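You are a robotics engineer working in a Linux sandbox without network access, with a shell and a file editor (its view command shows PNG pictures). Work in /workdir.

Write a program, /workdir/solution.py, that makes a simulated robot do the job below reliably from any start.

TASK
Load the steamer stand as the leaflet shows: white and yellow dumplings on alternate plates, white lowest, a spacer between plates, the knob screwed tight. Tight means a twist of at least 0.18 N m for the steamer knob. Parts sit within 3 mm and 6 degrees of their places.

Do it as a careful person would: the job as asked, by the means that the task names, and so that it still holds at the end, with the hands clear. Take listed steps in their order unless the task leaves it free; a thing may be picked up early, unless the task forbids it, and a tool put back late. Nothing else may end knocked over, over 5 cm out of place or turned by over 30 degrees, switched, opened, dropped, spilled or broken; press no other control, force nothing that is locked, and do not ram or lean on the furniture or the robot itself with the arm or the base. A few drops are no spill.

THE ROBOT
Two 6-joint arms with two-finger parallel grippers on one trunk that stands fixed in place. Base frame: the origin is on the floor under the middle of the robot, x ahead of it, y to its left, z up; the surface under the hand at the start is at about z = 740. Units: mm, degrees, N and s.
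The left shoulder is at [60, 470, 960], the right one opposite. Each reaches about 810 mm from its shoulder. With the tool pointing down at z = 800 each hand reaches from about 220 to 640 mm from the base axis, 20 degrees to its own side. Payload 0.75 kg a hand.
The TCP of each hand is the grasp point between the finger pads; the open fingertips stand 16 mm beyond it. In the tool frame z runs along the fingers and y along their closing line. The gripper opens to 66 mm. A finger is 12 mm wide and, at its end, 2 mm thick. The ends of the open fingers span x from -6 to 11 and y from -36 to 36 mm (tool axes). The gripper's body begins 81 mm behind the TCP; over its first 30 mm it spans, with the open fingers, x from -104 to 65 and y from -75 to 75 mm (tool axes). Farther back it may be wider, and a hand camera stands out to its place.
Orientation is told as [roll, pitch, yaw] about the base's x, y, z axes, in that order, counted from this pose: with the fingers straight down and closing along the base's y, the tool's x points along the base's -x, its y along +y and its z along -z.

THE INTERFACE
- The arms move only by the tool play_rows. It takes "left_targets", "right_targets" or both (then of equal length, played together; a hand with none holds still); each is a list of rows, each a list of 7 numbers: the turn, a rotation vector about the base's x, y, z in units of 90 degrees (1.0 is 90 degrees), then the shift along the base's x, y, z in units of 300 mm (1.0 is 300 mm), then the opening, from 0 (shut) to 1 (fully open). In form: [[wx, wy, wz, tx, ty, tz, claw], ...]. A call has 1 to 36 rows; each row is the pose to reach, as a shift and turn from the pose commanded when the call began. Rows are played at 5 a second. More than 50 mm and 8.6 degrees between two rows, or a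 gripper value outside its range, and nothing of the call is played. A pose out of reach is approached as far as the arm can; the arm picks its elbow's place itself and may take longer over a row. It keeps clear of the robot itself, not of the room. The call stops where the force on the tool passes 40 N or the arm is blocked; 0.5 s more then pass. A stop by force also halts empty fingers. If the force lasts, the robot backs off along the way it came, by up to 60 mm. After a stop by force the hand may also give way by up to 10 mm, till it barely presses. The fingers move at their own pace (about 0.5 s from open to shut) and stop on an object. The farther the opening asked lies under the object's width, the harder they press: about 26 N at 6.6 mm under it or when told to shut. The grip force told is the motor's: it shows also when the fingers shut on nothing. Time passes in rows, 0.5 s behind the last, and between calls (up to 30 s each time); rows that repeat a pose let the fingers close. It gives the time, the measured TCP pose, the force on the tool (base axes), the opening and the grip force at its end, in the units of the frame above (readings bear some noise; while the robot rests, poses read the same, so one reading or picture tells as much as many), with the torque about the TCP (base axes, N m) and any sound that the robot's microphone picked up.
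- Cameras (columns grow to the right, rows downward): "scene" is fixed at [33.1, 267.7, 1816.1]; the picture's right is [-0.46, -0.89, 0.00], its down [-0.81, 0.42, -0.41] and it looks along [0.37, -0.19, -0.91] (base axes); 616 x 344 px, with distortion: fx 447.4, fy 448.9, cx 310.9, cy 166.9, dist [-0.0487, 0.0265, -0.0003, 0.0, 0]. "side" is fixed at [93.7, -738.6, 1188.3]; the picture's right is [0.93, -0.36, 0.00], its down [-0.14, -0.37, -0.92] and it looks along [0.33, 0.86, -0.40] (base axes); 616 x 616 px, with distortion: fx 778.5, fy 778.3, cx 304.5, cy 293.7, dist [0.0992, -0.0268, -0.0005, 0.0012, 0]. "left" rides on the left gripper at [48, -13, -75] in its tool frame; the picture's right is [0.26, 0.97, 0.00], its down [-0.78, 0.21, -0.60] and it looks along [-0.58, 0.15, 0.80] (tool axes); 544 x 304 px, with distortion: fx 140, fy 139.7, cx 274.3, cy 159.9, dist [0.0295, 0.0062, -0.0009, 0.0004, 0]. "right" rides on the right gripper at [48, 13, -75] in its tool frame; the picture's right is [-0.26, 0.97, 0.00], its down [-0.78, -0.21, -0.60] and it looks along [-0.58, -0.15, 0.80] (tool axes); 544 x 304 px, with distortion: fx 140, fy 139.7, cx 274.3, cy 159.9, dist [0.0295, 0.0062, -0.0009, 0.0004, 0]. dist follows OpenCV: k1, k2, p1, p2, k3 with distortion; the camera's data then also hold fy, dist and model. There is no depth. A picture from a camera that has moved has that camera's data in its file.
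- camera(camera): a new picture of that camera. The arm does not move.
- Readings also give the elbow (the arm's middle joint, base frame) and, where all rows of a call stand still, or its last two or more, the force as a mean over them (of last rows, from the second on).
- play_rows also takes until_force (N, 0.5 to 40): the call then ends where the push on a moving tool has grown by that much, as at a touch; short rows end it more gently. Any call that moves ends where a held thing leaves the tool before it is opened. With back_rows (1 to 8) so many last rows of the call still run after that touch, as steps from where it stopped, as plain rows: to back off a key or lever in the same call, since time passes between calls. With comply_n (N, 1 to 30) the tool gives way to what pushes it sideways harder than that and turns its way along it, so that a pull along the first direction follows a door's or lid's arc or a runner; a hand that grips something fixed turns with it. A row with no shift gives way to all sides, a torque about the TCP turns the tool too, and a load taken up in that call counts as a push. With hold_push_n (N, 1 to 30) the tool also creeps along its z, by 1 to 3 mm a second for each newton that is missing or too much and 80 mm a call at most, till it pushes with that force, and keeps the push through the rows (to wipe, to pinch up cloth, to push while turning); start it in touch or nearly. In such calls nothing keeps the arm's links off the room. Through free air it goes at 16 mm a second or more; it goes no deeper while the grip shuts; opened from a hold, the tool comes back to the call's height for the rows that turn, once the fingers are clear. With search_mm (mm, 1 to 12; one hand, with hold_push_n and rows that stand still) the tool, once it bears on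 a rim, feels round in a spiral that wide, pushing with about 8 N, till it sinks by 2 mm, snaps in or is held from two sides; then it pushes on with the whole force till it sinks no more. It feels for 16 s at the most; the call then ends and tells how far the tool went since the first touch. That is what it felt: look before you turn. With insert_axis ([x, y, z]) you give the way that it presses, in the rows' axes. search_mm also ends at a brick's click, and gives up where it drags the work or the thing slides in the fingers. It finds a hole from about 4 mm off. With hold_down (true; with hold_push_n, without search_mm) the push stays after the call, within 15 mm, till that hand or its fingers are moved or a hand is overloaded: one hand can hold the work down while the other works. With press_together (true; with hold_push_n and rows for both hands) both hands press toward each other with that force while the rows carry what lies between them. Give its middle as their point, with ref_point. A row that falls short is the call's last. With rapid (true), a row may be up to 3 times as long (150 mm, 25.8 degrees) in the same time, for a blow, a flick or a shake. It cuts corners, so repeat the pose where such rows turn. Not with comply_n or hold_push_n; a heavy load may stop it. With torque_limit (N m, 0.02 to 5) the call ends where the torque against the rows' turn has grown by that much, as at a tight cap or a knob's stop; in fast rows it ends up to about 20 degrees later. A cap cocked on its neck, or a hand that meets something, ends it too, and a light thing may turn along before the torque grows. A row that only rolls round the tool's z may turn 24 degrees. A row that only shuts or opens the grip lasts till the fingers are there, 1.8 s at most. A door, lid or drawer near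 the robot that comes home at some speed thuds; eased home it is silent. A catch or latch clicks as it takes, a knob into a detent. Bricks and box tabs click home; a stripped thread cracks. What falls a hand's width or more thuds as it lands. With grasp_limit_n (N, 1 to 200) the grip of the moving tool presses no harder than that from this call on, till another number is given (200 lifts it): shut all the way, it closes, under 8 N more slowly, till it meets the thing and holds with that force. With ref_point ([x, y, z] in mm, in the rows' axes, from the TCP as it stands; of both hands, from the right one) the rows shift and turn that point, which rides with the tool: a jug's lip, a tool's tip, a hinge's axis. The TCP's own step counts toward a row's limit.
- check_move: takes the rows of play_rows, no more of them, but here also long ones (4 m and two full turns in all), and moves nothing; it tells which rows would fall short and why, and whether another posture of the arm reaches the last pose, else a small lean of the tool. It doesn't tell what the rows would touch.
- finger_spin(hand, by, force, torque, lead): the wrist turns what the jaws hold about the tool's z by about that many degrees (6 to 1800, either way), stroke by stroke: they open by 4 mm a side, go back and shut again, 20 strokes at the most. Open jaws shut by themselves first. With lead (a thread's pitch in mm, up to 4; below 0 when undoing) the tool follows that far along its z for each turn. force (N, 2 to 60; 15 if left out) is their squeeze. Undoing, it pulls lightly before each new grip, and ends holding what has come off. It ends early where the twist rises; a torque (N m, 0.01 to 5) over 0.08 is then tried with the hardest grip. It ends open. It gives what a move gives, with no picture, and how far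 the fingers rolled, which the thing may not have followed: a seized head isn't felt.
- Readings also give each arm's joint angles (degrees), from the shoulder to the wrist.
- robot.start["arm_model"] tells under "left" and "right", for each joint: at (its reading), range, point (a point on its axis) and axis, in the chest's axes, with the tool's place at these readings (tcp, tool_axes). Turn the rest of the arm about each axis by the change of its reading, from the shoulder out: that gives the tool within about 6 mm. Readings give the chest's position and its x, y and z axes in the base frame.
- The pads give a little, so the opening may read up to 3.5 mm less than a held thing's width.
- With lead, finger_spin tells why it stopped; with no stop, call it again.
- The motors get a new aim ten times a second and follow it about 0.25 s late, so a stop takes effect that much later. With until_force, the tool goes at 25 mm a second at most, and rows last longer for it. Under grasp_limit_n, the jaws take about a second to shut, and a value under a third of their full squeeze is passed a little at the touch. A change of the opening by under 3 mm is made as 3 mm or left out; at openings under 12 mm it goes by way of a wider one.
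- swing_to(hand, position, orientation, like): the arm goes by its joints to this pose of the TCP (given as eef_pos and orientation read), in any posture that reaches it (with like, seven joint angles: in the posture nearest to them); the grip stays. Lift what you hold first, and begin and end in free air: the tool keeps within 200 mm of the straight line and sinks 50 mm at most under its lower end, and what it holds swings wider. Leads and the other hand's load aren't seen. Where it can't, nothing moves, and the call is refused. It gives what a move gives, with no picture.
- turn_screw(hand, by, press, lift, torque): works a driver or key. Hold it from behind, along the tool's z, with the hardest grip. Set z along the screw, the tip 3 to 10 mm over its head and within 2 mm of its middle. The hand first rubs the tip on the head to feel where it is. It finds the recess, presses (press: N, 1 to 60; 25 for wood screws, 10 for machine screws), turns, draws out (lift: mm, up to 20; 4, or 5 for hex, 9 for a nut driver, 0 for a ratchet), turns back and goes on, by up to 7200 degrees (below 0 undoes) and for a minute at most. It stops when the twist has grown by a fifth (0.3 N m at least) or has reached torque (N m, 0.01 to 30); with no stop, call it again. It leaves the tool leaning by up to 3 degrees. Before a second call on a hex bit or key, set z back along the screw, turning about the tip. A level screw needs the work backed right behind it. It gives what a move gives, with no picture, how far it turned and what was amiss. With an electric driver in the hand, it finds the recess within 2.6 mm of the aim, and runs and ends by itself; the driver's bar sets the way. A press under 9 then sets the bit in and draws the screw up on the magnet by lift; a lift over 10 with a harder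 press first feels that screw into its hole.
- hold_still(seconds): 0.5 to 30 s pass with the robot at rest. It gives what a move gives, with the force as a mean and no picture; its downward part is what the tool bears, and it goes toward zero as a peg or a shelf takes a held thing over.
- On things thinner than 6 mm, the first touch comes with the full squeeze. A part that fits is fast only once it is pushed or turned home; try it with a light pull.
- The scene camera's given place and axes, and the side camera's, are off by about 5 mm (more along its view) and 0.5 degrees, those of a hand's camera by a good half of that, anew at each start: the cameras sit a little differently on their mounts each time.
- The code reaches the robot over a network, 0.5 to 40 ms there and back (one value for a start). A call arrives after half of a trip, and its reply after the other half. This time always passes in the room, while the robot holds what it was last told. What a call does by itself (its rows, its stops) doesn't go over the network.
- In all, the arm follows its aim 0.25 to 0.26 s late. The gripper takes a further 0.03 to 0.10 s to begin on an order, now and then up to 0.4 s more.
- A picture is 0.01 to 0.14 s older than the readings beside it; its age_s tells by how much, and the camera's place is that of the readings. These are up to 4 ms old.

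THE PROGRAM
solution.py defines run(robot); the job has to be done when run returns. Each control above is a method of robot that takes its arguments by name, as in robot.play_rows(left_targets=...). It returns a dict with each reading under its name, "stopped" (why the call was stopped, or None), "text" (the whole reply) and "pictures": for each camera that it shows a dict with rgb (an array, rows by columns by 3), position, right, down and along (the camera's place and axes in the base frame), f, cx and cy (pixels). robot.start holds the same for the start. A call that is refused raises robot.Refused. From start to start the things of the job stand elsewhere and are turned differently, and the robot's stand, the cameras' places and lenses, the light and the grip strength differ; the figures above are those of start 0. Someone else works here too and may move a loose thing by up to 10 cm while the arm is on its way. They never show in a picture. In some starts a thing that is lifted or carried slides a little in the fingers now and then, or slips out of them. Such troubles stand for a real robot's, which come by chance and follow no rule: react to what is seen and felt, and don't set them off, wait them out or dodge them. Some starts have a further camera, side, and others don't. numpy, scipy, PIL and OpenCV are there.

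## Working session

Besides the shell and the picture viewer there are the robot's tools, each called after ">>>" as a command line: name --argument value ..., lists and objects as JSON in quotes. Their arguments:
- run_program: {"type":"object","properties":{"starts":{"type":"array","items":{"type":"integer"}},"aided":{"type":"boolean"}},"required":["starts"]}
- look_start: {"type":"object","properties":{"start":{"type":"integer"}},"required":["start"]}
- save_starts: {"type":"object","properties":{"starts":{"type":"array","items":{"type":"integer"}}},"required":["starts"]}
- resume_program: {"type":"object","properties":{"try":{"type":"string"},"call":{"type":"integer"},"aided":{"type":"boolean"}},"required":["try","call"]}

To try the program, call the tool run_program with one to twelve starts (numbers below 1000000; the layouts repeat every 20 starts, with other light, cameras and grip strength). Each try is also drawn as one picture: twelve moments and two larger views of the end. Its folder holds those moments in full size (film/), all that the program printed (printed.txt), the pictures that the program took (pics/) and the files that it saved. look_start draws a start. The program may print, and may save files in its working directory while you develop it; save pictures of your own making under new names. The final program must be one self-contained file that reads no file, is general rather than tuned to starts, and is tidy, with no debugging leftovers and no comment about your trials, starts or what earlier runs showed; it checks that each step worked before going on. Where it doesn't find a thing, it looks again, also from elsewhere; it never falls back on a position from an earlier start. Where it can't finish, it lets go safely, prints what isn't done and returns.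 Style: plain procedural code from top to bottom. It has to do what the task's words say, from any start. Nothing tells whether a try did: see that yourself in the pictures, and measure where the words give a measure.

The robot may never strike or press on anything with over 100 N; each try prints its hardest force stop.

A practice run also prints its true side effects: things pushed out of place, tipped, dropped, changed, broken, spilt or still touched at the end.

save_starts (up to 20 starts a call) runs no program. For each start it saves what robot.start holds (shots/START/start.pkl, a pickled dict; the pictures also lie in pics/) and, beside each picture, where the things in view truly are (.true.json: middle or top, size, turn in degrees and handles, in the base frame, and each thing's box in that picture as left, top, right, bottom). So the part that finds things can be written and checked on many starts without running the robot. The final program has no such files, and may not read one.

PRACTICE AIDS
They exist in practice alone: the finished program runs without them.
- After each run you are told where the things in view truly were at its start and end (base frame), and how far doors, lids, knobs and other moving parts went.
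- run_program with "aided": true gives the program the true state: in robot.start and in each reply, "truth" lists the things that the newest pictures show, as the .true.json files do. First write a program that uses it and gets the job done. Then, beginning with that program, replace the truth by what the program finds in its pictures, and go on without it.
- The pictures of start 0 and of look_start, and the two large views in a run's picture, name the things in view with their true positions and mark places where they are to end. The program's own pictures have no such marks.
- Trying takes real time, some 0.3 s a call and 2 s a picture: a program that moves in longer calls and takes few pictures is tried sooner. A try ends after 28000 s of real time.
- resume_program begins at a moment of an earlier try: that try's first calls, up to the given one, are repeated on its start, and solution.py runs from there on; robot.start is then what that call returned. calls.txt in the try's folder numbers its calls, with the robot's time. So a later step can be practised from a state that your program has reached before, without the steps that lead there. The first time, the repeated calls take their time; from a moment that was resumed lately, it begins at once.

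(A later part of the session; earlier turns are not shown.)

```bash
cd /workdir && ls -la . src dev && wc -l src/*.py && cat mk.sh && cat dev/wrap.py
```

```text
.:
total 136
drwxr-xr-x  9 agent agent  4096 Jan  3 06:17 .
drwxr-xr-x 22 root  root   4096 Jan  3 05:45 ..
drwxr-xr-x  2 agent agent  4096 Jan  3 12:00 dev
-rw-r--r--  1 agent agent   359 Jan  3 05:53 lib0.py
-rwxr-xr-x  1 agent agent   183 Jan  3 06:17 mk.sh
drwxr-xr-x  2 agent agent  4096 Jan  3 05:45 pics
drwxr-xr-x 73 agent agent  4096 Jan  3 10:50 runs
drwxr-xr-x 22 agent agent  4096 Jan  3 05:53 shots
-rw-r--r--  1 agent agent 92617 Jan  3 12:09 solution.py
drwxr-xr-x  2 agent agent  4096 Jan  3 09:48 src
drwxr-xr-x  3 agent agent  4096 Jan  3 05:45 start0
drwxr-xr-x  2 agent agent  4096 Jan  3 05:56 v

dev:
total 46960
drwxr-xr-x 2 agent agent     4096 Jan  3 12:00 .
drwxr-xr-x 9 agent agent     4096 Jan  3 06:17 ..
-rw-r--r-- 1 agent agent 24898116 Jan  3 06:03 a1.pkl
-rw-r--r-- 1 agent agent      704 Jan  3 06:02 a1.py
-rw-r--r-- 1 agent agent 21269501 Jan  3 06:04 a2.pkl
-rw-r--r-- 1 agent agent     1824 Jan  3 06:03 a2.py
-rw-r--r-- 1 agent agent     1601 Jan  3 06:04 a3.py
-rw-r--r-- 1 agent agent     1655 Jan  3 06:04 a4.py
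-rw-r--r-- 1 agent agent     1830 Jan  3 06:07 a5.py
-rw-r--r-- 1 agent agent     1462 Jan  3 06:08 a6.py
-rw-r--r-- 1 agent agent      567 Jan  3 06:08 a7.py
-rw-r--r-- 1 agent agent     1923 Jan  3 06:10 b1.py
-rw-r--r-- 1 agent agent     3941 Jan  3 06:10 b2.py
-rw-r--r-- 1 agent agent      706 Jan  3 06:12 b3.py
-rw-r--r-- 1 agent agent     4671 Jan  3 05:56 base.py
-rw-r--r-- 1 agent agent      565 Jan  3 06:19 c1.py
-rw-r--r-- 1 agent agent      480 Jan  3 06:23 c2.py
-rw-r--r-- 1 agent agent     2850 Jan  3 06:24 c3.py
-rw-r--r-- 1 agent agent     1059 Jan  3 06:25 c4.py
-rw-r--r-- 1 agent agent      631 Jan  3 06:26 c5.py
-rw-r--r-- 1 agent agent      202 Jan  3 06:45 c6.py
-rw-r--r-- 1 agent agent      278 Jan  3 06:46 c7.py
-rw-r--r-- 1 agent agent      864 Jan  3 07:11 cal0.py
-rw-r--r-- 1 agent agent     4178 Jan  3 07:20 cen1.pkl
-rw-r--r-- 1 agent agent     4178 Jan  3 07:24 cen10.pkl
-rw-r--r-- 1 agent agent     4178 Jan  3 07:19 cen11.pkl
-rw-r--r-- 1 agent agent     4005 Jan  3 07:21 cen17.pkl
-rw-r--r-- 1 agent agent     4178 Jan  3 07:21 cen2.pkl
-rw-r--r-- 1 agent agent     4178 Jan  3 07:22 cen4.pkl
-rw-r--r-- 1 agent agent     4178 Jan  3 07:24 cen6.pkl
-rw-r--r-- 1 agent agent     4178 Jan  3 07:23 cen9.pkl
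-rw-r--r-- 1 agent agent      600 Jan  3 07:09 d1.py
-rw-r--r-- 1 agent agent      480 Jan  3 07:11 d2.py
-rw-r--r-- 1 agent agent      217 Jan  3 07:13 d3.py
-rw-r--r-- 1 agent agent      575 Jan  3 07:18 d4.py
-rw-r--r-- 1 agent agent      832 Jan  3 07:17 d5.py
-rw-r--r-- 1 agent agent      482 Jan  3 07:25 d6.py
-rw-r--r-- 1 agent agent     1499 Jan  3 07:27 d7.py
-rw-r--r-- 1 agent agent      797 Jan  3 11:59 dr.py
-rw-r--r-- 1 agent agent     1595 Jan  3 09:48 drop.py
-rw-r--r-- 1 agent agent     2001 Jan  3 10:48 drop2.py
-rw-r--r-- 1 agent agent      417 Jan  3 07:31 e1.py
-rw-r--r-- 1 agent agent      961 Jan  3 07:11 e10.py
-rw-r--r-- 1 agent agent      668 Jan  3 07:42 e2.py
-rw-r--r-- 1 agent agent     1122 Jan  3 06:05 e3.py
-rw-r--r-- 1 agent agent     1722 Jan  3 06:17 e4.py
-rw-r--r-- 1 agent agent      796 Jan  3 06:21 e5.py
-rw-r--r-- 1 agent agent     5402 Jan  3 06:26 e6.py
-rw-r--r-- 1 agent agent     4971 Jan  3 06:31 e6lib.py
-rw-r--r-- 1 agent agent     1215 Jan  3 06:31 e7.py
-rw-r--r-- 1 agent agent     1779 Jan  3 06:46 e8.py
-rw-r--r-- 1 agent agent     2545 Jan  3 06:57 e9.py
-rw-r--r-- 1 agent agent      656 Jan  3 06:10 err0.pkl
-rw-r--r-- 1 agent agent      485 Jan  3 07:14 err1.pkl
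-rw-r--r-- 1 agent agent      485 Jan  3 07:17 err10.pkl
-rw-r--r-- 1 agent agent      485 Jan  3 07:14 err11.pkl
-rw-r--r-- 1 agent agent      485 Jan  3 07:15 err17.pkl
-rw-r--r-- 1 agent agent      485 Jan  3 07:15 err2.pkl
-rw-r--r-- 1 agent agent      485 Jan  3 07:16 err4.pkl
-rw-r--r-- 1 agent agent      485 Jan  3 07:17 err6.pkl
-rw-r--r-- 1 agent agent      485 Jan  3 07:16 err9.pkl
-rw-r--r-- 1 agent agent      872 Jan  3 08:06 f1.py
-rw-r--r-- 1 agent agent     1015 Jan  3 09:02 g1.py
-rw-r--r-- 1 agent agent      383 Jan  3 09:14 g2.py
-rw-r--r-- 1 agent agent      973 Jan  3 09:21 g3.py
-rw-r--r-- 1 agent agent      552 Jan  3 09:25 g4.py
-rw-r--r-- 1 agent agent      819 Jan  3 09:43 g5.py
-rw-r--r-- 1 agent agent      603 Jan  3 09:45 g6.py
-rw-r--r-- 1 agent agent      488 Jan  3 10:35 h1.py
-rw-r--r-- 1 agent agent      555 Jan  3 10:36 h2.py
-rw-r--r-- 1 agent agent      776 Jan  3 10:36 h3.py
-rw-r--r-- 1 agent agent      518 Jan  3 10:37 h4.py
-rw-r--r-- 1 agent agent      425 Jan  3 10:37 h5.py
-rw-r--r-- 1 agent agent      392 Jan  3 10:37 h6.py
-rw-r--r-- 1 agent agent     1080 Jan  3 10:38 h7.py
-rw-r--r-- 1 agent agent     1063 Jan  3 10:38 h8.py
-rw-r--r-- 1 agent agent      354 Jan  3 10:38 h9.py
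-rw-r--r-- 1 agent agent     1072 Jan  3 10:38 i1.py
-rw-r--r-- 1 agent agent     1804 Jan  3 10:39 i2.py
-rw-r--r-- 1 agent agent     2052 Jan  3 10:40 i3.py
-rw-r--r-- 1 agent agent      472 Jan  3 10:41 i4.py
-rw-r--r-- 1 agent agent      426 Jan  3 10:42 i5.py
-rw-r--r-- 1 agent agent      850 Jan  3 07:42 lg.py
-rw-r--r-- 1 agent agent      359 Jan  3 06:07 lib0.py
-rw-r--r-- 1 agent agent      759 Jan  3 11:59 of.py
-rw-r--r-- 1 agent agent     2698 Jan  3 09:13 off.py
-rw-r--r-- 1 agent agent   661632 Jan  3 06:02 ok_left.npy
-rw-r--r-- 1 agent agent   661632 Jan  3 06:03 ok_right.npy
-rw-r--r-- 1 agent agent      673 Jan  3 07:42 pv.py
-rw-r--r-- 1 agent agent      890 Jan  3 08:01 res.py
-rw-r--r-- 1 agent agent     1207 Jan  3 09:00 rot.py
-rw-r--r-- 1 agent agent     2130 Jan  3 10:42 sim.py
-rw-r--r-- 1 agent agent     1841 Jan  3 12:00 sim2.py
-rw-r--r-- 1 agent agent      993 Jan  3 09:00 slips.py
-rw-r--r-- 1 agent agent     4178 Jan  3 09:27 state0.pkl
-rw-r--r-- 1 agent agent     4178 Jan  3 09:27 state1.pkl
-rw-r--r-- 1 agent agent     4178 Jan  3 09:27 state10.pkl
-rw-r--r-- 1 agent agent     4178 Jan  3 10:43 state11.pkl
-rw-r--r-- 1 agent agent     4212 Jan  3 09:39 state12.pkl
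-rw-r--r-- 1 agent agent     4178 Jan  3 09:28 state13.pkl
-rw-r--r-- 1 agent agent     4178 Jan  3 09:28 state14.pkl
-rw-r--r-- 1 agent agent     4178 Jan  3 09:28 state15.pkl
-rw-r--r-- 1 agent agent     4178 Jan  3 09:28 state16.pkl
-rw-r--r-- 1 agent agent     4236 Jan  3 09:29 state17.pkl
-rw-r--r-- 1 agent agent     4212 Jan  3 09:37 state18.pkl
-rw-r--r-- 1 agent agent     4178 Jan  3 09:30 state19.pkl
-rw-r--r-- 1 agent agent     4178 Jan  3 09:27 state2.pkl
-rw-r--r-- 1 agent agent     4178 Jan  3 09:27 state3.pkl
-rw-r--r-- 1 agent agent     4178 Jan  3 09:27 state4.pkl
-rw-r--r-- 1 agent agent     4178 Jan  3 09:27 state5.pkl
-rw-r--r-- 1 agent agent     4178 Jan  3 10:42 state6.pkl
-rw-r--r-- 1 agent agent     4178 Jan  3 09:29 state7.pkl
-rw-r--r-- 1 agent agent     4212 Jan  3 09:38 state8.pkl
-rw-r--r-- 1 agent agent     4236 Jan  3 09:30 state9.pkl
-rw-r--r-- 1 agent agent      917 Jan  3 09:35 states.py
-rw-r--r-- 1 agent agent      534 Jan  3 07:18 sub.py
-rw-r--r-- 1 agent agent     3399 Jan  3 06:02 vis0.py
-rw-r--r-- 1 agent agent     1936 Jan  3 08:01 wrap.py

src:
total 116
drwxr-xr-x 2 agent agent  4096 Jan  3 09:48 .
drwxr-xr-x 9 agent agent  4096 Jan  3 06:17 ..
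-rw-r--r-- 1 agent agent  5015 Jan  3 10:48 p0_head.py
-rw-r--r-- 1 agent agent  5367 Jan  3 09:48 p1_geom.py
-rw-r--r-- 1 agent agent 12763 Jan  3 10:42 p2_vision.py
-rw-r--r-- 1 agent agent 15169 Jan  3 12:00 p3_find.py
-rw-r--r-- 1 agent agent  6222 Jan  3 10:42 p4_motion.py
-rw-r--r-- 1 agent agent  9886 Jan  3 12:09 p5_plan.py
-rw-r--r-- 1 agent agent  9961 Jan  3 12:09 p6_survey.py
-rw-r--r-- 1 agent agent 12211 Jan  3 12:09 p7_skills.py
-rw-r--r-- 1 agent agent 14087 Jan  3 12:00 p8_job.py
   96 src/p0_head.py
  159 src/p1_geom.py
  242 src/p2_vision.py
  308 src/p3_find.py
  128 src/p4_motion.py
  199 src/p5_plan.py
  191 src/p6_survey.py
  268 src/p7_skills.py
  330 src/p8_job.py
 1921 total
#!/bin/bash
cd /workdir; cat src/p*.py "$@" dev/wrap.py > solution.py; python -m pyflakes solution.py 2>/dev/null | head; python -c "import ast;ast.parse(open('solution.py').read())"


# ======== development wrapper ========
import copy, pickle, time, traceback
np.set_printoptions(suppress=True, precision=2, linewidth=200)
LOG = []
def small(p): return {'kind': p['kind'], 'pose': p['pose'].copy(), 'placed': p.get('placed')}
class Logged:
    def __init__(self, robot):
        self.robot = robot; self.start = robot.start; self.Refused = robot.Refused
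        LOG.append(('start', {}, self.slim(robot.start), {}))
    def slim(self, r):
        return {k: v for k, v in r.items() if k not in ('scene', 'side', 'left', 'right')}
    def __getattr__(self, name):
        def call(**kw):
            r = getattr(self.robot, name)(**kw)
            st = {h: {k: (v.copy() if hasattr(v, 'copy') else v) for k, v in STATE[h].items() if k != 'mounts'} for h in HANDS}
            for h in HANDS: st[h]['holds'] = st[h]['holds'] and small(st[h]['holds'])
            if name == 'camera':
                st['parts'] = [small(p) for p in STATE['parts']]
                [p.pop('sightings', 0) for p in STATE['parts']]; st['full'] = copy.deepcopy({k: v for k, v in STATE.items() if k not in ('robot', 'watch')})
            LOG.append((name, kw, self.slim(r), st))
            if r.get('stopped'): print('  [call %d %s stopped: %s]' % (len(LOG) - 1, name, r['stopped']))
            return r
        return call
_run = run
def run(robot):
    t = time.process_time()
    import io, sys, contextlib
    buf = io.StringIO()
    try:
        with contextlib.redirect_stdout(buf): _run(Logged(robot))
    except Exception: traceback.print_exc(limit=-4, file=sys.stdout); traceback.print_exc(file=buf)
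    finally:
        open('trace.txt', 'w').write(buf.getvalue())
        print(*[l[:110] for l in buf.getvalue().splitlines() if l[:1].isupper()][-8:], sep='\n')
        pickle.dump(LOG, open('log.pkl', 'wb'))
        print('calls', len(LOG), 'pics', sum(l[0] == 'camera' for l in LOG), 'cpu %.0f' % (time.process_time() - t))
```

```bash
cd /workdir && ./mk.sh && time python dev/sim.py 0 1 2 3 2>&1 | tail -40
```

```text
0 True [385.  61.] [380.  36.] R598 ST47 PL47 SP47 WH37 wh30 wh30 PL47 SP47 ye47 ye42 ye30 PL37 sp37 wh42 wh37 wh30 PL30 ye37 ye37 ye30 KN0 t12 [] []
1 True [463.  19.] [413. -66.] R536 KN47 st47 PL47 SP47 wh37 wh30 wh30 PL47 sp20 ye37 ye20 ye30 PL47 sp30 wh30 wh30 wh30 PL47 ye30 ye30 ye20 kn0 t6 [] []
2 True [512.   1.] [402. -54.] R538 kn30 SP37 st47 PL47 SP47 wh37 wh30 wh30 PL47 SP37 ye42 ye20 ye20 PL37 sp30 wh30 wh30 wh20 PL42 ye37 ye30 ye20 kn0 t6 [] []
3 True [406.  -3.] [416. -68.] R537 st47 PL47 SP47 wh37 wh30 wh30 PL47 sp20 ye37 ye30 ye20 PL47 sp30 wh37 wh30 wh30 PL47 ye30 ye30 ye20 kn0 t5 [] []
real	0m31.184s
user	0m30.714s
sys	0m0.616s
```

>>> run_program --starts '[43,44,49,52,53,54,55,56,57,58]'

```text
start 43: the program ran to its end; ended at 1591 s after 1017 calls; force stops 0; side effects: none; picture: runs/026_start43/film.png
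truly, at the start (base frame, mm): steamer stand middle [459.0, 15.0, 826.0], turned -108.0 degrees; steamer plate middle [298.0, 213.0, 754.0], turned -95.0 degrees; white dumpling middle [381.0, -208.0, 759.0], turned 30.0 degrees; white dumpling middle [386.0, -268.0, 759.0], turned 56.0 degrees; white dumpling middle [390.0, -324.0, 759.0], turned -46.0 degrees; brass spacer middle [267.0, 94.0, 750.0], turned -78.0 degrees; steamer plate middle [498.0, 225.0, 754.0], turned -65.0 degrees; yellow dumpling middle [494.0, -198.0, 759.0], turned 8.0 degrees; yellow dumpling middle [499.0, -255.0, 759.0], turned -152.0 degrees; yellow dumpling middle [505.0, -314.0, 759.0], turned 128.0 degrees; brass spacer middle [305.0, 35.0, 750.0], turned -87.0 degrees; steamer plate middle [308.0, 422.0, 754.0], turned -37.0 degrees; white dumpling middle [438.0, -204.0, 759.0], turned -117.0 degrees; white dumpling middle [442.0, -260.0, 759.0], turned 18.0 degrees; white dumpling middle [446.0, -317.0, 759.0], turned 57.0 degrees; brass spacer middle [262.0, 25.0, 750.0], turned -99.0 degrees
truly, at the end (base frame, mm): steamer stand middle [441.0, -67.0, 826.0], turned -110.0 degrees; steamer plate middle [442.0, -67.0, 805.0], turned -25.0 degrees; white dumpling middle [485.0, -61.0, 768.0], turned -6.0 degrees; white dumpling middle [485.0, -64.0, 852.0], turned 17.0 degrees; white dumpling middle [421.0, -106.0, 852.0], turned 7.0 degrees; brass spacer middle [441.0, -67.0, 872.0], turned -106.0 degrees; steamer plate middle [441.0, -67.0, 889.0], turned -25.0 degrees; yellow dumpling middle [466.0, -102.0, 810.0], turned 2.0 degrees; yellow dumpling middle [459.0, -27.0, 810.0], turned 49.0 degrees; yellow dumpling middle [466.0, -103.0, 894.0], turned 101.0 degrees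; brass spacer middle [442.0, -67.0, 788.0], turned -140.0 degrees; steamer plate middle [441.0, -67.0, 847.0], turned 33.0 degrees; white dumpling middle [417.0, -31.0, 768.0], turned 171.0 degrees; white dumpling middle [426.0, -105.0, 768.0], turned 61.0 degrees; white dumpling middle [418.0, -30.0, 852.0], turned 120.0 degrees; brass spacer middle [442.0, -67.0, 830.0], turned -121.0 degrees
Mishap: the spacer slipped out of the fingers.
Mishap: the hand is held up on its way down.
Mishap: the plate is not where it should be.
Mishap: the yellow dumpling is not where it should be.
Mishap: the plate is not where it should be.
The steamer is loaded and its knob is tight.
calls 1018 pics 223 cpu 148

start 44: the program ran to its end; ended at 1195 s after 818 calls; force stops 0; side effects: pc hopper tipped; pc hopper was pushed out of place; picture: runs/026_start44/film.png
truly, at the start (base frame, mm): steamer stand middle [448.0, -58.0, 826.0], turned -116.0 degrees; steamer plate middle [316.0, 175.0, 754.0], turned -90.0 degrees; white dumpling middle [341.0, -274.0, 759.0], turned 29.0 degrees; white dumpling middle [345.0, -334.0, 759.0], turned 55.0 degrees; white dumpling middle [348.0, -390.0, 759.0], turned -47.0 degrees; brass spacer middle [264.0, 66.0, 750.0], turned -61.0 degrees; steamer plate middle [527.0, 186.0, 754.0], turned -82.0 degrees; yellow dumpling middle [454.0, -266.0, 759.0], turned 7.0 degrees; yellow dumpling middle [458.0, -322.0, 759.0], turned -152.0 degrees; yellow dumpling middle [463.0, -381.0, 759.0], turned 127.0 degrees; brass spacer middle [254.0, 2.0, 750.0], turned -88.0 degrees; steamer plate middle [316.0, 355.0, 754.0], turned -40.0 degrees; white dumpling middle [397.0, -271.0, 759.0], turned -117.0 degrees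; white dumpling middle [401.0, -327.0, 759.0], turned 17.0 degrees; white dumpling middle [405.0, -384.0, 759.0], turned 57.0 degrees; brass spacer middle [236.0, -40.0, 750.0], turned -65.0 degrees
truly, at the end (base frame, mm): steamer stand middle [427.0, -84.0, 826.0], turned -116.0 degrees; steamer plate middle [427.0, -85.0, 847.0], turned 166.0 degrees; white dumpling middle [396.0, -53.0, 768.0], turned 115.0 degrees; white dumpling middle [467.0, -73.0, 852.0], turned 154.0 degrees; white dumpling middle [417.0, -127.0, 852.0], turned -96.0 degrees; brass spacer middle [428.0, -84.0, 788.0], turned -62.0 degrees; steamer plate middle [427.0, -84.0, 889.0], turned -134.0 degrees; yellow dumpling middle [437.0, -42.0, 810.0], turned 6.0 degrees; yellow dumpling middle [386.0, -98.0, 810.0], turned -115.0 degrees; yellow dumpling middle [457.0, -114.0, 894.0], turned 115.0 degrees; brass spacer middle [427.0, -84.0, 830.0], turned -120.0 degrees; steamer plate middle [427.0, -84.0, 763.0], turned 167.0 degrees; white dumpling middle [468.0, -71.0, 768.0], turned -16.0 degrees; white dumpling middle [417.0, -126.0, 768.0], turned -15.0 degrees; white dumpling middle [397.0, -56.0, 852.0], turned 134.0 degrees; brass spacer middle [427.0, -84.0, 872.0], turned -106.0 degrees
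The steamer is loaded and its knob is tight.
calls 819 pics 167 cpu 115

start 49: the program ran to its end; ended at 1195 s after 777 calls; force stops 0; side effects: none; picture: runs/026_start49/film.png
truly, at the start (base frame, mm): steamer stand middle [419.0, -40.0, 826.0], turned -98.0 degrees; steamer plate middle [308.0, 171.0, 754.0], turned -93.0 degrees; white dumpling middle [363.0, -259.0, 759.0], turned 14.0 degrees; white dumpling middle [352.0, -317.0, 759.0], turned 40.0 degrees; white dumpling middle [340.0, -373.0, 759.0], turned -62.0 degrees; brass spacer middle [245.0, 16.0, 750.0], turned -65.0 degrees; steamer plate middle [498.0, 175.0, 754.0], turned -65.0 degrees; yellow dumpling middle [475.0, -279.0, 759.0], turned -8.0 degrees; yellow dumpling middle [464.0, -335.0, 759.0], turned -167.0 degrees; yellow dumpling middle [454.0, -393.0, 759.0], turned 112.0 degrees; brass spacer middle [311.0, -23.0, 750.0], turned -105.0 degrees; steamer plate middle [316.0, 355.0, 754.0], turned -37.0 degrees; white dumpling middle [419.0, -270.0, 759.0], turned -132.0 degrees; white dumpling middle [408.0, -325.0, 759.0], turned 2.0 degrees; white dumpling middle [397.0, -381.0, 759.0], turned 42.0 degrees; brass spacer middle [340.0, -149.0, 750.0], turned 95.0 degrees
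truly, at the end (base frame, mm): steamer stand middle [429.0, -82.0, 826.0], turned -98.0 degrees; steamer plate middle [429.0, -82.0, 763.0], turned -13.0 degrees; white dumpling middle [461.0, -111.0, 768.0], turned -37.0 degrees; white dumpling middle [389.0, -94.0, 768.0], turned 111.0 degrees; white dumpling middle [387.0, -94.0, 852.0], turned 39.0 degrees; brass spacer middle [429.0, -82.0, 872.0], turned -109.0 degrees; steamer plate middle [429.0, -82.0, 889.0], turned -60.0 degrees; yellow dumpling middle [469.0, -70.0, 810.0], turned 137.0 degrees; yellow dumpling middle [417.0, -124.0, 810.0], turned -169.0 degrees; yellow dumpling middle [392.0, -61.0, 894.0], turned -156.0 degrees; brass spacer middle [429.0, -82.0, 830.0], turned -115.0 degrees; steamer plate middle [429.0, -82.0, 847.0], turned -134.0 degrees; white dumpling middle [438.0, -40.0, 768.0], turned -71.0 degrees; white dumpling middle [439.0, -41.0, 852.0], turned -38.0 degrees; white dumpling middle [459.0, -111.0, 852.0], turned 11.0 degrees; brass spacer middle [429.0, -83.0, 788.0], turned 145.0 degrees
Mishap: the spacer does not reach its seat.
Mishap: the hand is held up on its way down.
The steamer is loaded and its knob is tight.
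calls 778 pics 173 cpu 100

start 52: the program ran to its end; ended at 1121 s after 745 calls; force stops 0; side effects: none; picture: runs/026_start52/film.png
truly, at the start (base frame, mm): steamer stand middle [472.0, 29.0, 826.0], turned -101.0 degrees; steamer plate middle [366.0, 225.0, 754.0], turned -90.0 degrees; white dumpling middle [384.0, -237.0, 759.0], turned 54.0 degrees; white dumpling middle [413.0, -289.0, 759.0], turned 80.0 degrees; white dumpling middle [438.0, -340.0, 759.0], turned -23.0 degrees; brass spacer middle [294.0, 20.0, 750.0], turned -74.0 degrees; steamer plate middle [548.0, 225.0, 754.0], turned -65.0 degrees; yellow dumpling middle [483.0, -183.0, 759.0], turned 31.0 degrees; yellow dumpling middle [511.0, -232.0, 759.0], turned -128.0 degrees; yellow dumpling middle [539.0, -284.0, 759.0], turned 152.0 degrees; brass spacer middle [319.0, 100.0, 750.0], turned 70.0 degrees; steamer plate middle [366.0, 436.0, 754.0], turned -41.0 degrees; white dumpling middle [434.0, -210.0, 759.0], turned -93.0 degrees; white dumpling middle [461.0, -260.0, 759.0], turned 41.0 degrees; white dumpling middle [488.0, -311.0, 759.0], turned 81.0 degrees; brass spacer middle [361.0, 50.0, 750.0], turned -103.0 degrees
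truly, at the end (base frame, mm): steamer stand middle [416.0, -80.0, 826.0], turned -116.0 degrees; steamer plate middle [416.0, -79.0, 805.0], turned -14.0 degrees; white dumpling middle [385.0, -49.0, 768.0], turned 124.0 degrees; white dumpling middle [457.0, -69.0, 852.0], turned 146.0 degrees; white dumpling middle [403.0, -121.0, 852.0], turned -21.0 degrees; brass spacer middle [416.0, -80.0, 830.0], turned -87.0 degrees; steamer plate middle [416.0, -80.0, 889.0], turned -136.0 degrees; yellow dumpling middle [426.0, -38.0, 810.0], turned -74.0 degrees; yellow dumpling middle [376.0, -92.0, 810.0], turned -122.0 degrees; yellow dumpling middle [445.0, -110.0, 894.0], turned 158.0 degrees; brass spacer middle [416.0, -80.0, 872.0], turned 47.0 degrees; steamer plate middle [416.0, -79.0, 763.0], turned 164.0 degrees; white dumpling middle [456.0, -68.0, 768.0], turned 54.0 degrees; white dumpling middle [403.0, -121.0, 768.0], turned 59.0 degrees; white dumpling middle [386.0, -49.0, 852.0], turned 138.0 degrees; brass spacer middle [416.0, -80.0, 788.0], turned -156.0 degrees
Mishap: the plate slipped out of the fingers.
The steamer is loaded and its knob is tight.
calls 746 pics 162 cpu 110

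start 53: the program ran to its end; ended at 1398 s after 953 calls; force stops 0; side effects: none; picture: runs/026_start53/film.png
truly, at the start (base frame, mm): steamer stand middle [530.0, -54.0, 826.0], turned 43.0 degrees; steamer plate middle [407.0, 166.0, 754.0], turned -84.0 degrees; white dumpling middle [430.0, -238.0, 759.0], turned 13.0 degrees; white dumpling middle [418.0, -296.0, 759.0], turned 39.0 degrees; white dumpling middle [405.0, -351.0, 759.0], turned -63.0 degrees; brass spacer middle [341.0, 41.0, 750.0], turned -58.0 degrees; steamer plate middle [622.0, 159.0, 754.0], turned -65.0 degrees; yellow dumpling middle [541.0, -261.0, 759.0], turned -9.0 degrees; yellow dumpling middle [530.0, -316.0, 759.0], turned -168.0 degrees; yellow dumpling middle [518.0, -374.0, 759.0], turned 111.0 degrees; brass spacer middle [408.0, -15.0, 750.0], turned -70.0 degrees; steamer plate middle [405.0, 355.0, 754.0], turned -40.0 degrees; white dumpling middle [486.0, -250.0, 759.0], turned -133.0 degrees; white dumpling middle [473.0, -305.0, 759.0], turned 1.0 degrees; white dumpling middle [461.0, -361.0, 759.0], turned 41.0 degrees; brass spacer middle [338.0, -53.0, 750.0], turned -92.0 degrees
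truly, at the end (base frame, mm): steamer stand middle [443.0, -104.0, 826.0], turned 42.0 degrees; steamer plate middle [443.0, -104.0, 847.0], turned -149.0 degrees; white dumpling middle [463.0, -66.0, 768.0], turned 21.0 degrees; white dumpling middle [400.0, -105.0, 768.0], turned 78.0 degrees; white dumpling middle [399.0, -105.0, 852.0], turned -83.0 degrees; brass spacer middle [443.0, -104.0, 872.0], turned -85.0 degrees; steamer plate middle [443.0, -104.0, 889.0], turned -90.0 degrees; yellow dumpling middle [485.0, -103.0, 810.0], turned 11.0 degrees; yellow dumpling middle [423.0, -143.0, 810.0], turned -148.0 degrees; yellow dumpling middle [421.0, -69.0, 894.0], turned 168.0 degrees; brass spacer middle [443.0, -104.0, 830.0], turned -82.0 degrees; steamer plate middle [443.0, -104.0, 763.0], turned -149.0 degrees; white dumpling middle [463.0, -141.0, 768.0], turned -137.0 degrees; white dumpling middle [465.0, -142.0, 852.0], turned 12.0 degrees; white dumpling middle [465.0, -68.0, 852.0], turned 15.0 degrees; brass spacer middle [443.0, -104.0, 788.0], turned -74.0 degrees
Mishap: the white dumpling is not where it should be.
Mishap: no hand gets at the white dumpling.
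Mishap: the dumpling does not stay in the middle of its well.
The steamer is loaded and its knob is tight.
calls 954 pics 208 cpu 154

start 54: the program ran to its end; ended at 1179 s after 781 calls; force stops 0; side effects: none; picture: runs/026_start54/film.png
truly, at the start (base frame, mm): steamer stand middle [426.0, -49.0, 826.0], turned -60.0 degrees; steamer plate middle [306.0, 169.0, 754.0], turned -94.0 degrees; white dumpling middle [407.0, -224.0, 759.0], turned -1.0 degrees; white dumpling middle [381.0, -277.0, 759.0], turned 25.0 degrees; white dumpling middle [355.0, -328.0, 759.0], turned -77.0 degrees; brass spacer middle [264.0, 55.0, 750.0], turned -80.0 degrees; steamer plate middle [513.0, 164.0, 754.0], turned -70.0 degrees; yellow dumpling middle [509.0, -273.0, 759.0], turned -23.0 degrees; yellow dumpling middle [485.0, -324.0, 759.0], turned 178.0 degrees; yellow dumpling middle [460.0, -377.0, 759.0], turned 97.0 degrees; brass spacer middle [305.0, 55.0, 750.0], turned -103.0 degrees; steamer plate middle [310.0, 384.0, 754.0], turned -40.0 degrees; white dumpling middle [458.0, -249.0, 759.0], turned -147.0 degrees; white dumpling middle [433.0, -299.0, 759.0], turned -13.0 degrees; white dumpling middle [408.0, -351.0, 759.0], turned 27.0 degrees; brass spacer middle [249.0, -22.0, 750.0], turned -67.0 degrees
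truly, at the end (base frame, mm): steamer stand middle [407.0, -71.0, 826.0], turned -57.0 degrees; steamer plate middle [407.0, -71.0, 847.0], turned -68.0 degrees; white dumpling middle [447.0, -55.0, 768.0], turned 2.0 degrees; white dumpling middle [399.0, -114.0, 768.0], turned -4.0 degrees; white dumpling middle [375.0, -46.0, 852.0], turned 6.0 degrees; brass spacer middle [407.0, -71.0, 872.0], turned -107.0 degrees; steamer plate middle [407.0, -71.0, 763.0], turned -68.0 degrees; yellow dumpling middle [414.0, -28.0, 810.0], turned -18.0 degrees; yellow dumpling middle [366.0, -87.0, 810.0], turned -178.0 degrees; yellow dumpling middle [441.0, -99.0, 894.0], turned 72.0 degrees; brass spacer middle [407.0, -71.0, 788.0], turned -95.0 degrees; steamer plate middle [407.0, -71.0, 805.0], turned -9.0 degrees; white dumpling middle [374.0, -45.0, 768.0], turned -114.0 degrees; white dumpling middle [447.0, -56.0, 852.0], turned 60.0 degrees; white dumpling middle [399.0, -113.0, 852.0], turned 9.0 degrees; brass spacer middle [407.0, -71.0, 830.0], turned -124.0 degrees
Mishap: the stand is not where it should be.
The steamer is loaded and its knob is tight.
calls 782 pics 170 cpu 97

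start 55: the program ran to its end; ended at 1412 s after 944 calls; force stops 0; side effects: none; picture: runs/026_start55/film.png
truly, at the start (base frame, mm): steamer stand middle [550.0, 32.0, 826.0], turned -81.0 degrees; steamer plate middle [416.0, 225.0, 754.0], turned -90.0 degrees; white dumpling middle [455.0, -187.0, 759.0], turned 14.0 degrees; white dumpling middle [443.0, -246.0, 759.0], turned 40.0 degrees; white dumpling middle [430.0, -301.0, 759.0], turned -63.0 degrees; brass spacer middle [369.0, 123.0, 750.0], turned 159.0 degrees; steamer plate middle [604.0, 220.0, 754.0], turned -71.0 degrees; yellow dumpling middle [565.0, -210.0, 759.0], turned -9.0 degrees; yellow dumpling middle [554.0, -266.0, 759.0], turned -168.0 degrees; yellow dumpling middle [543.0, -324.0, 759.0], turned 112.0 degrees; brass spacer middle [440.0, -77.0, 750.0], turned -110.0 degrees; steamer plate middle [415.0, 429.0, 754.0], turned -45.0 degrees; white dumpling middle [510.0, -200.0, 759.0], turned -133.0 degrees; white dumpling middle [498.0, -254.0, 759.0], turned 1.0 degrees; white dumpling middle [486.0, -311.0, 759.0], turned 41.0 degrees; brass spacer middle [424.0, 23.0, 750.0], turned -63.0 degrees
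truly, at the end (base frame, mm): steamer stand middle [408.0, -63.0, 826.0], turned -82.0 degrees; steamer plate middle [408.0, -62.0, 805.0], turned -73.0 degrees; white dumpling middle [419.0, -20.0, 768.0], turned 40.0 degrees; white dumpling middle [366.0, -74.0, 768.0], turned 73.0 degrees; white dumpling middle [439.0, -91.0, 852.0], turned -87.0 degrees; brass spacer middle [408.0, -62.0, 788.0], turned 106.0 degrees; steamer plate middle [408.0, -62.0, 889.0], turned -75.0 degrees; yellow dumpling middle [449.0, -50.0, 810.0], turned 42.0 degrees; yellow dumpling middle [376.0, -35.0, 810.0], turned -137.0 degrees; yellow dumpling middle [377.0, -31.0, 894.0], turned 171.0 degrees; brass spacer middle [408.0, -62.0, 830.0], turned -103.0 degrees; steamer plate middle [408.0, -62.0, 763.0], turned -134.0 degrees; white dumpling middle [439.0, -92.0, 768.0], turned -127.0 degrees; white dumpling middle [418.0, -21.0, 852.0], turned 1.0 degrees; white dumpling middle [365.0, -73.0, 852.0], turned 79.0 degrees; brass spacer middle [408.0, -62.0, 872.0], turned 169.0 degrees
Mishap: the spacer slipped out of the fingers.
Mishap: the plate slipped out of the fingers.
Mishap: the plate slipped out of the fingers.
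The steamer is loaded and its knob is tight.
calls 945 pics 208 cpu 132

start 56: the program ran to its end; ended at 1269 s after 799 calls; force stops 0; side effects: none; picture: runs/026_start56/film.png
truly, at the start (base frame, mm): steamer stand middle [419.0, 24.0, 826.0], turned -93.0 degrees; steamer plate middle [266.0, 225.0, 754.0], turned -90.0 degrees; white dumpling middle [309.0, -120.0, 759.0], turned 23.0 degrees; white dumpling middle [307.0, -180.0, 759.0], turned 49.0 degrees; white dumpling middle [303.0, -236.0, 759.0], turned -53.0 degrees; brass spacer middle [265.0, 65.0, 750.0], turned 23.0 degrees; steamer plate middle [454.0, 226.0, 754.0], turned -71.0 degrees; yellow dumpling middle [422.0, -124.0, 759.0], turned 1.0 degrees; yellow dumpling middle [420.0, -181.0, 759.0], turned -159.0 degrees; yellow dumpling middle [419.0, -240.0, 759.0], turned 121.0 degrees; brass spacer middle [316.0, 69.0, 750.0], turned -115.0 degrees; steamer plate middle [266.0, 405.0, 754.0], turned -40.0 degrees; white dumpling middle [366.0, -123.0, 759.0], turned -124.0 degrees; white dumpling middle [363.0, -179.0, 759.0], turned 11.0 degrees; white dumpling middle [360.0, -236.0, 759.0], turned 50.0 degrees; brass spacer middle [222.0, -9.0, 750.0], turned -61.0 degrees
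truly, at the end (base frame, mm): steamer stand middle [377.0, 38.0, 826.0], turned -93.0 degrees; steamer plate middle [377.0, 38.0, 805.0], turned -4.0 degrees; white dumpling middle [341.0, 62.0, 768.0], turned 112.0 degrees; white dumpling middle [415.0, 58.0, 852.0], turned 134.0 degrees; white dumpling middle [375.0, -6.0, 852.0], turned 25.0 degrees; brass spacer middle [377.0, 38.0, 830.0], turned 45.0 degrees; steamer plate middle [377.0, 38.0, 763.0], turned -63.0 degrees; yellow dumpling middle [413.0, 15.0, 810.0], turned -11.0 degrees; yellow dumpling middle [338.0, 19.0, 810.0], turned -159.0 degrees; yellow dumpling middle [413.0, 15.0, 894.0], turned 88.0 degrees; brass spacer middle [377.0, 38.0, 788.0], turned -85.0 degrees; steamer plate middle [377.0, 38.0, 847.0], turned 177.0 degrees; white dumpling middle [415.0, 58.0, 768.0], turned -154.0 degrees; white dumpling middle [374.0, -3.0, 768.0], turned 61.0 degrees; white dumpling middle [341.0, 62.0, 852.0], turned 139.0 degrees; brass spacer middle [377.0, 38.0, 872.0], turned -133.0 degrees
Mishap: the spacer slipped out of the fingers.
Mishap: the plate slipped out of the fingers.
Mishap: the hand is held up on its way down.
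The steamer is loaded and its knob is tight.
calls 800 pics 184 cpu 133

start 57: the program ran to its end; ended at 1318 s after 898 calls; force stops 0; side effects: none; picture: runs/026_start57/film.png
truly, at the start (base frame, mm): steamer stand middle [566.0, -9.0, 826.0], turned -89.0 degrees; steamer plate middle [416.0, 175.0, 754.0], turned -90.0 degrees; white dumpling middle [478.0, -149.0, 759.0], turned 27.0 degrees; white dumpling middle [480.0, -209.0, 759.0], turned 53.0 degrees; white dumpling middle [481.0, -265.0, 759.0], turned -49.0 degrees; brass spacer middle [462.0, -64.0, 750.0], turned -65.0 degrees; steamer plate middle [594.0, 171.0, 754.0], turned -70.0 degrees; yellow dumpling middle [591.0, -145.0, 759.0], turned 5.0 degrees; yellow dumpling middle [593.0, -201.0, 759.0], turned -155.0 degrees; yellow dumpling middle [596.0, -260.0, 759.0], turned 125.0 degrees; brass spacer middle [359.0, 19.0, 750.0], turned -61.0 degrees; steamer plate middle [416.0, 355.0, 754.0], turned -40.0 degrees; white dumpling middle [535.0, -148.0, 759.0], turned -119.0 degrees; white dumpling middle [536.0, -204.0, 759.0], turned 15.0 degrees; white dumpling middle [538.0, -261.0, 759.0], turned 55.0 degrees; brass spacer middle [452.0, 25.0, 750.0], turned -125.0 degrees
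truly, at the end (base frame, mm): steamer stand middle [406.0, -41.0, 826.0], turned -87.0 degrees; steamer plate middle [406.0, -41.0, 763.0], turned -142.0 degrees; white dumpling middle [422.0, 0.0, 768.0], turned 16.0 degrees; white dumpling middle [362.0, -47.0, 768.0], turned 81.0 degrees; white dumpling middle [433.0, -72.0, 852.0], turned -49.0 degrees; brass spacer middle [406.0, -41.0, 788.0], turned -59.0 degrees; steamer plate middle [406.0, -41.0, 889.0], turned -84.0 degrees; yellow dumpling middle [446.0, -35.0, 810.0], turned 48.0 degrees; yellow dumpling middle [379.0, -6.0, 810.0], turned -134.0 degrees; yellow dumpling middle [381.0, -6.0, 894.0], turned 165.0 degrees; brass spacer middle [406.0, -41.0, 872.0], turned -29.0 degrees; steamer plate middle [406.0, -41.0, 805.0], turned 37.0 degrees; white dumpling middle [431.0, -75.0, 768.0], turned -101.0 degrees; white dumpling middle [423.0, -1.0, 852.0], turned 5.0 degrees; white dumpling middle [362.0, -46.0, 852.0], turned 91.0 degrees; brass spacer middle [406.0, -41.0, 830.0], turned 177.0 degrees
Mishap: the knob is not where it should be.
The steamer is loaded and its knob is tight.
calls 899 pics 196 cpu 134

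start 58: the program ran to its end; ended at 239 s after 115 calls; force stops 0; side effects: ds plate2 is still touched; picture: runs/026_start58/film.png
truly, at the start (base frame, mm): steamer stand middle [484.0, -33.0, 826.0], turned -100.0 degrees; steamer plate middle [316.0, 175.0, 754.0], turned -90.0 degrees; white dumpling middle [392.0, -216.0, 759.0], turned 32.0 degrees; white dumpling middle [399.0, -276.0, 759.0], turned 58.0 degrees; white dumpling middle [404.0, -332.0, 759.0], turned -44.0 degrees; brass spacer middle [250.0, 35.0, 750.0], turned 132.0 degrees; steamer plate middle [503.0, 172.0, 754.0], turned -64.0 degrees; yellow dumpling middle [504.0, -203.0, 759.0], turned 10.0 degrees; yellow dumpling middle [511.0, -259.0, 759.0], turned -150.0 degrees; yellow dumpling middle [518.0, -318.0, 759.0], turned 130.0 degrees; brass spacer middle [356.0, -40.0, 750.0], turned -46.0 degrees; steamer plate middle [316.0, 355.0, 754.0], turned -40.0 degrees; white dumpling middle [448.0, -210.0, 759.0], turned -115.0 degrees; white dumpling middle [454.0, -266.0, 759.0], turned 20.0 degrees; white dumpling middle [460.0, -323.0, 759.0], turned 59.0 degrees; brass spacer middle [326.0, -87.0, 750.0], turned -146.0 degrees
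truly, at the end (base frame, mm): steamer stand middle [440.0, -80.0, 826.0], turned -95.0 degrees; steamer plate middle [316.0, 175.0, 754.0], turned -90.0 degrees; white dumpling middle [392.0, -216.0, 759.0], turned 32.0 degrees; white dumpling middle [399.0, -276.0, 759.0], turned 58.0 degrees; white dumpling middle [404.0, -332.0, 759.0], turned -44.0 degrees; brass spacer middle [250.0, 35.0, 750.0], turned 132.0 degrees; steamer plate middle [503.0, 172.0, 754.0], turned -64.0 degrees; yellow dumpling middle [504.0, -203.0, 759.0], turned 10.0 degrees; yellow dumpling middle [511.0, -259.0, 759.0], turned -150.0 degrees; yellow dumpling middle [518.0, -318.0, 759.0], turned 130.0 degrees; brass spacer middle [307.0, -16.0, 750.0], turned -39.0 degrees; steamer plate middle [440.0, -80.0, 952.0], turned 167.0 degrees; white dumpling middle [448.0, -210.0, 759.0], turned -115.0 degrees; white dumpling middle [454.0, -266.0, 759.0], turned 20.0 degrees; white dumpling middle [460.0, -323.0, 759.0], turned 59.0 degrees; brass spacer middle [326.0, -87.0, 750.0], turned -146.0 degrees
Mishap: the table has no free spot.
Mishap: the table has no free spot.
Mishap: the table has no free spot.
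Mishap: the table has no free spot.
Mishap: the table has no free spot.
Mishap: the table has no free spot.
Mishap: the table has no free spot.
Not done: the knob is not tight. Still to go on the stand: 4 x plate, 6 x yellow dumpling, 1 x knob, 3 x space
calls 116 pics 37 cpu 70
```

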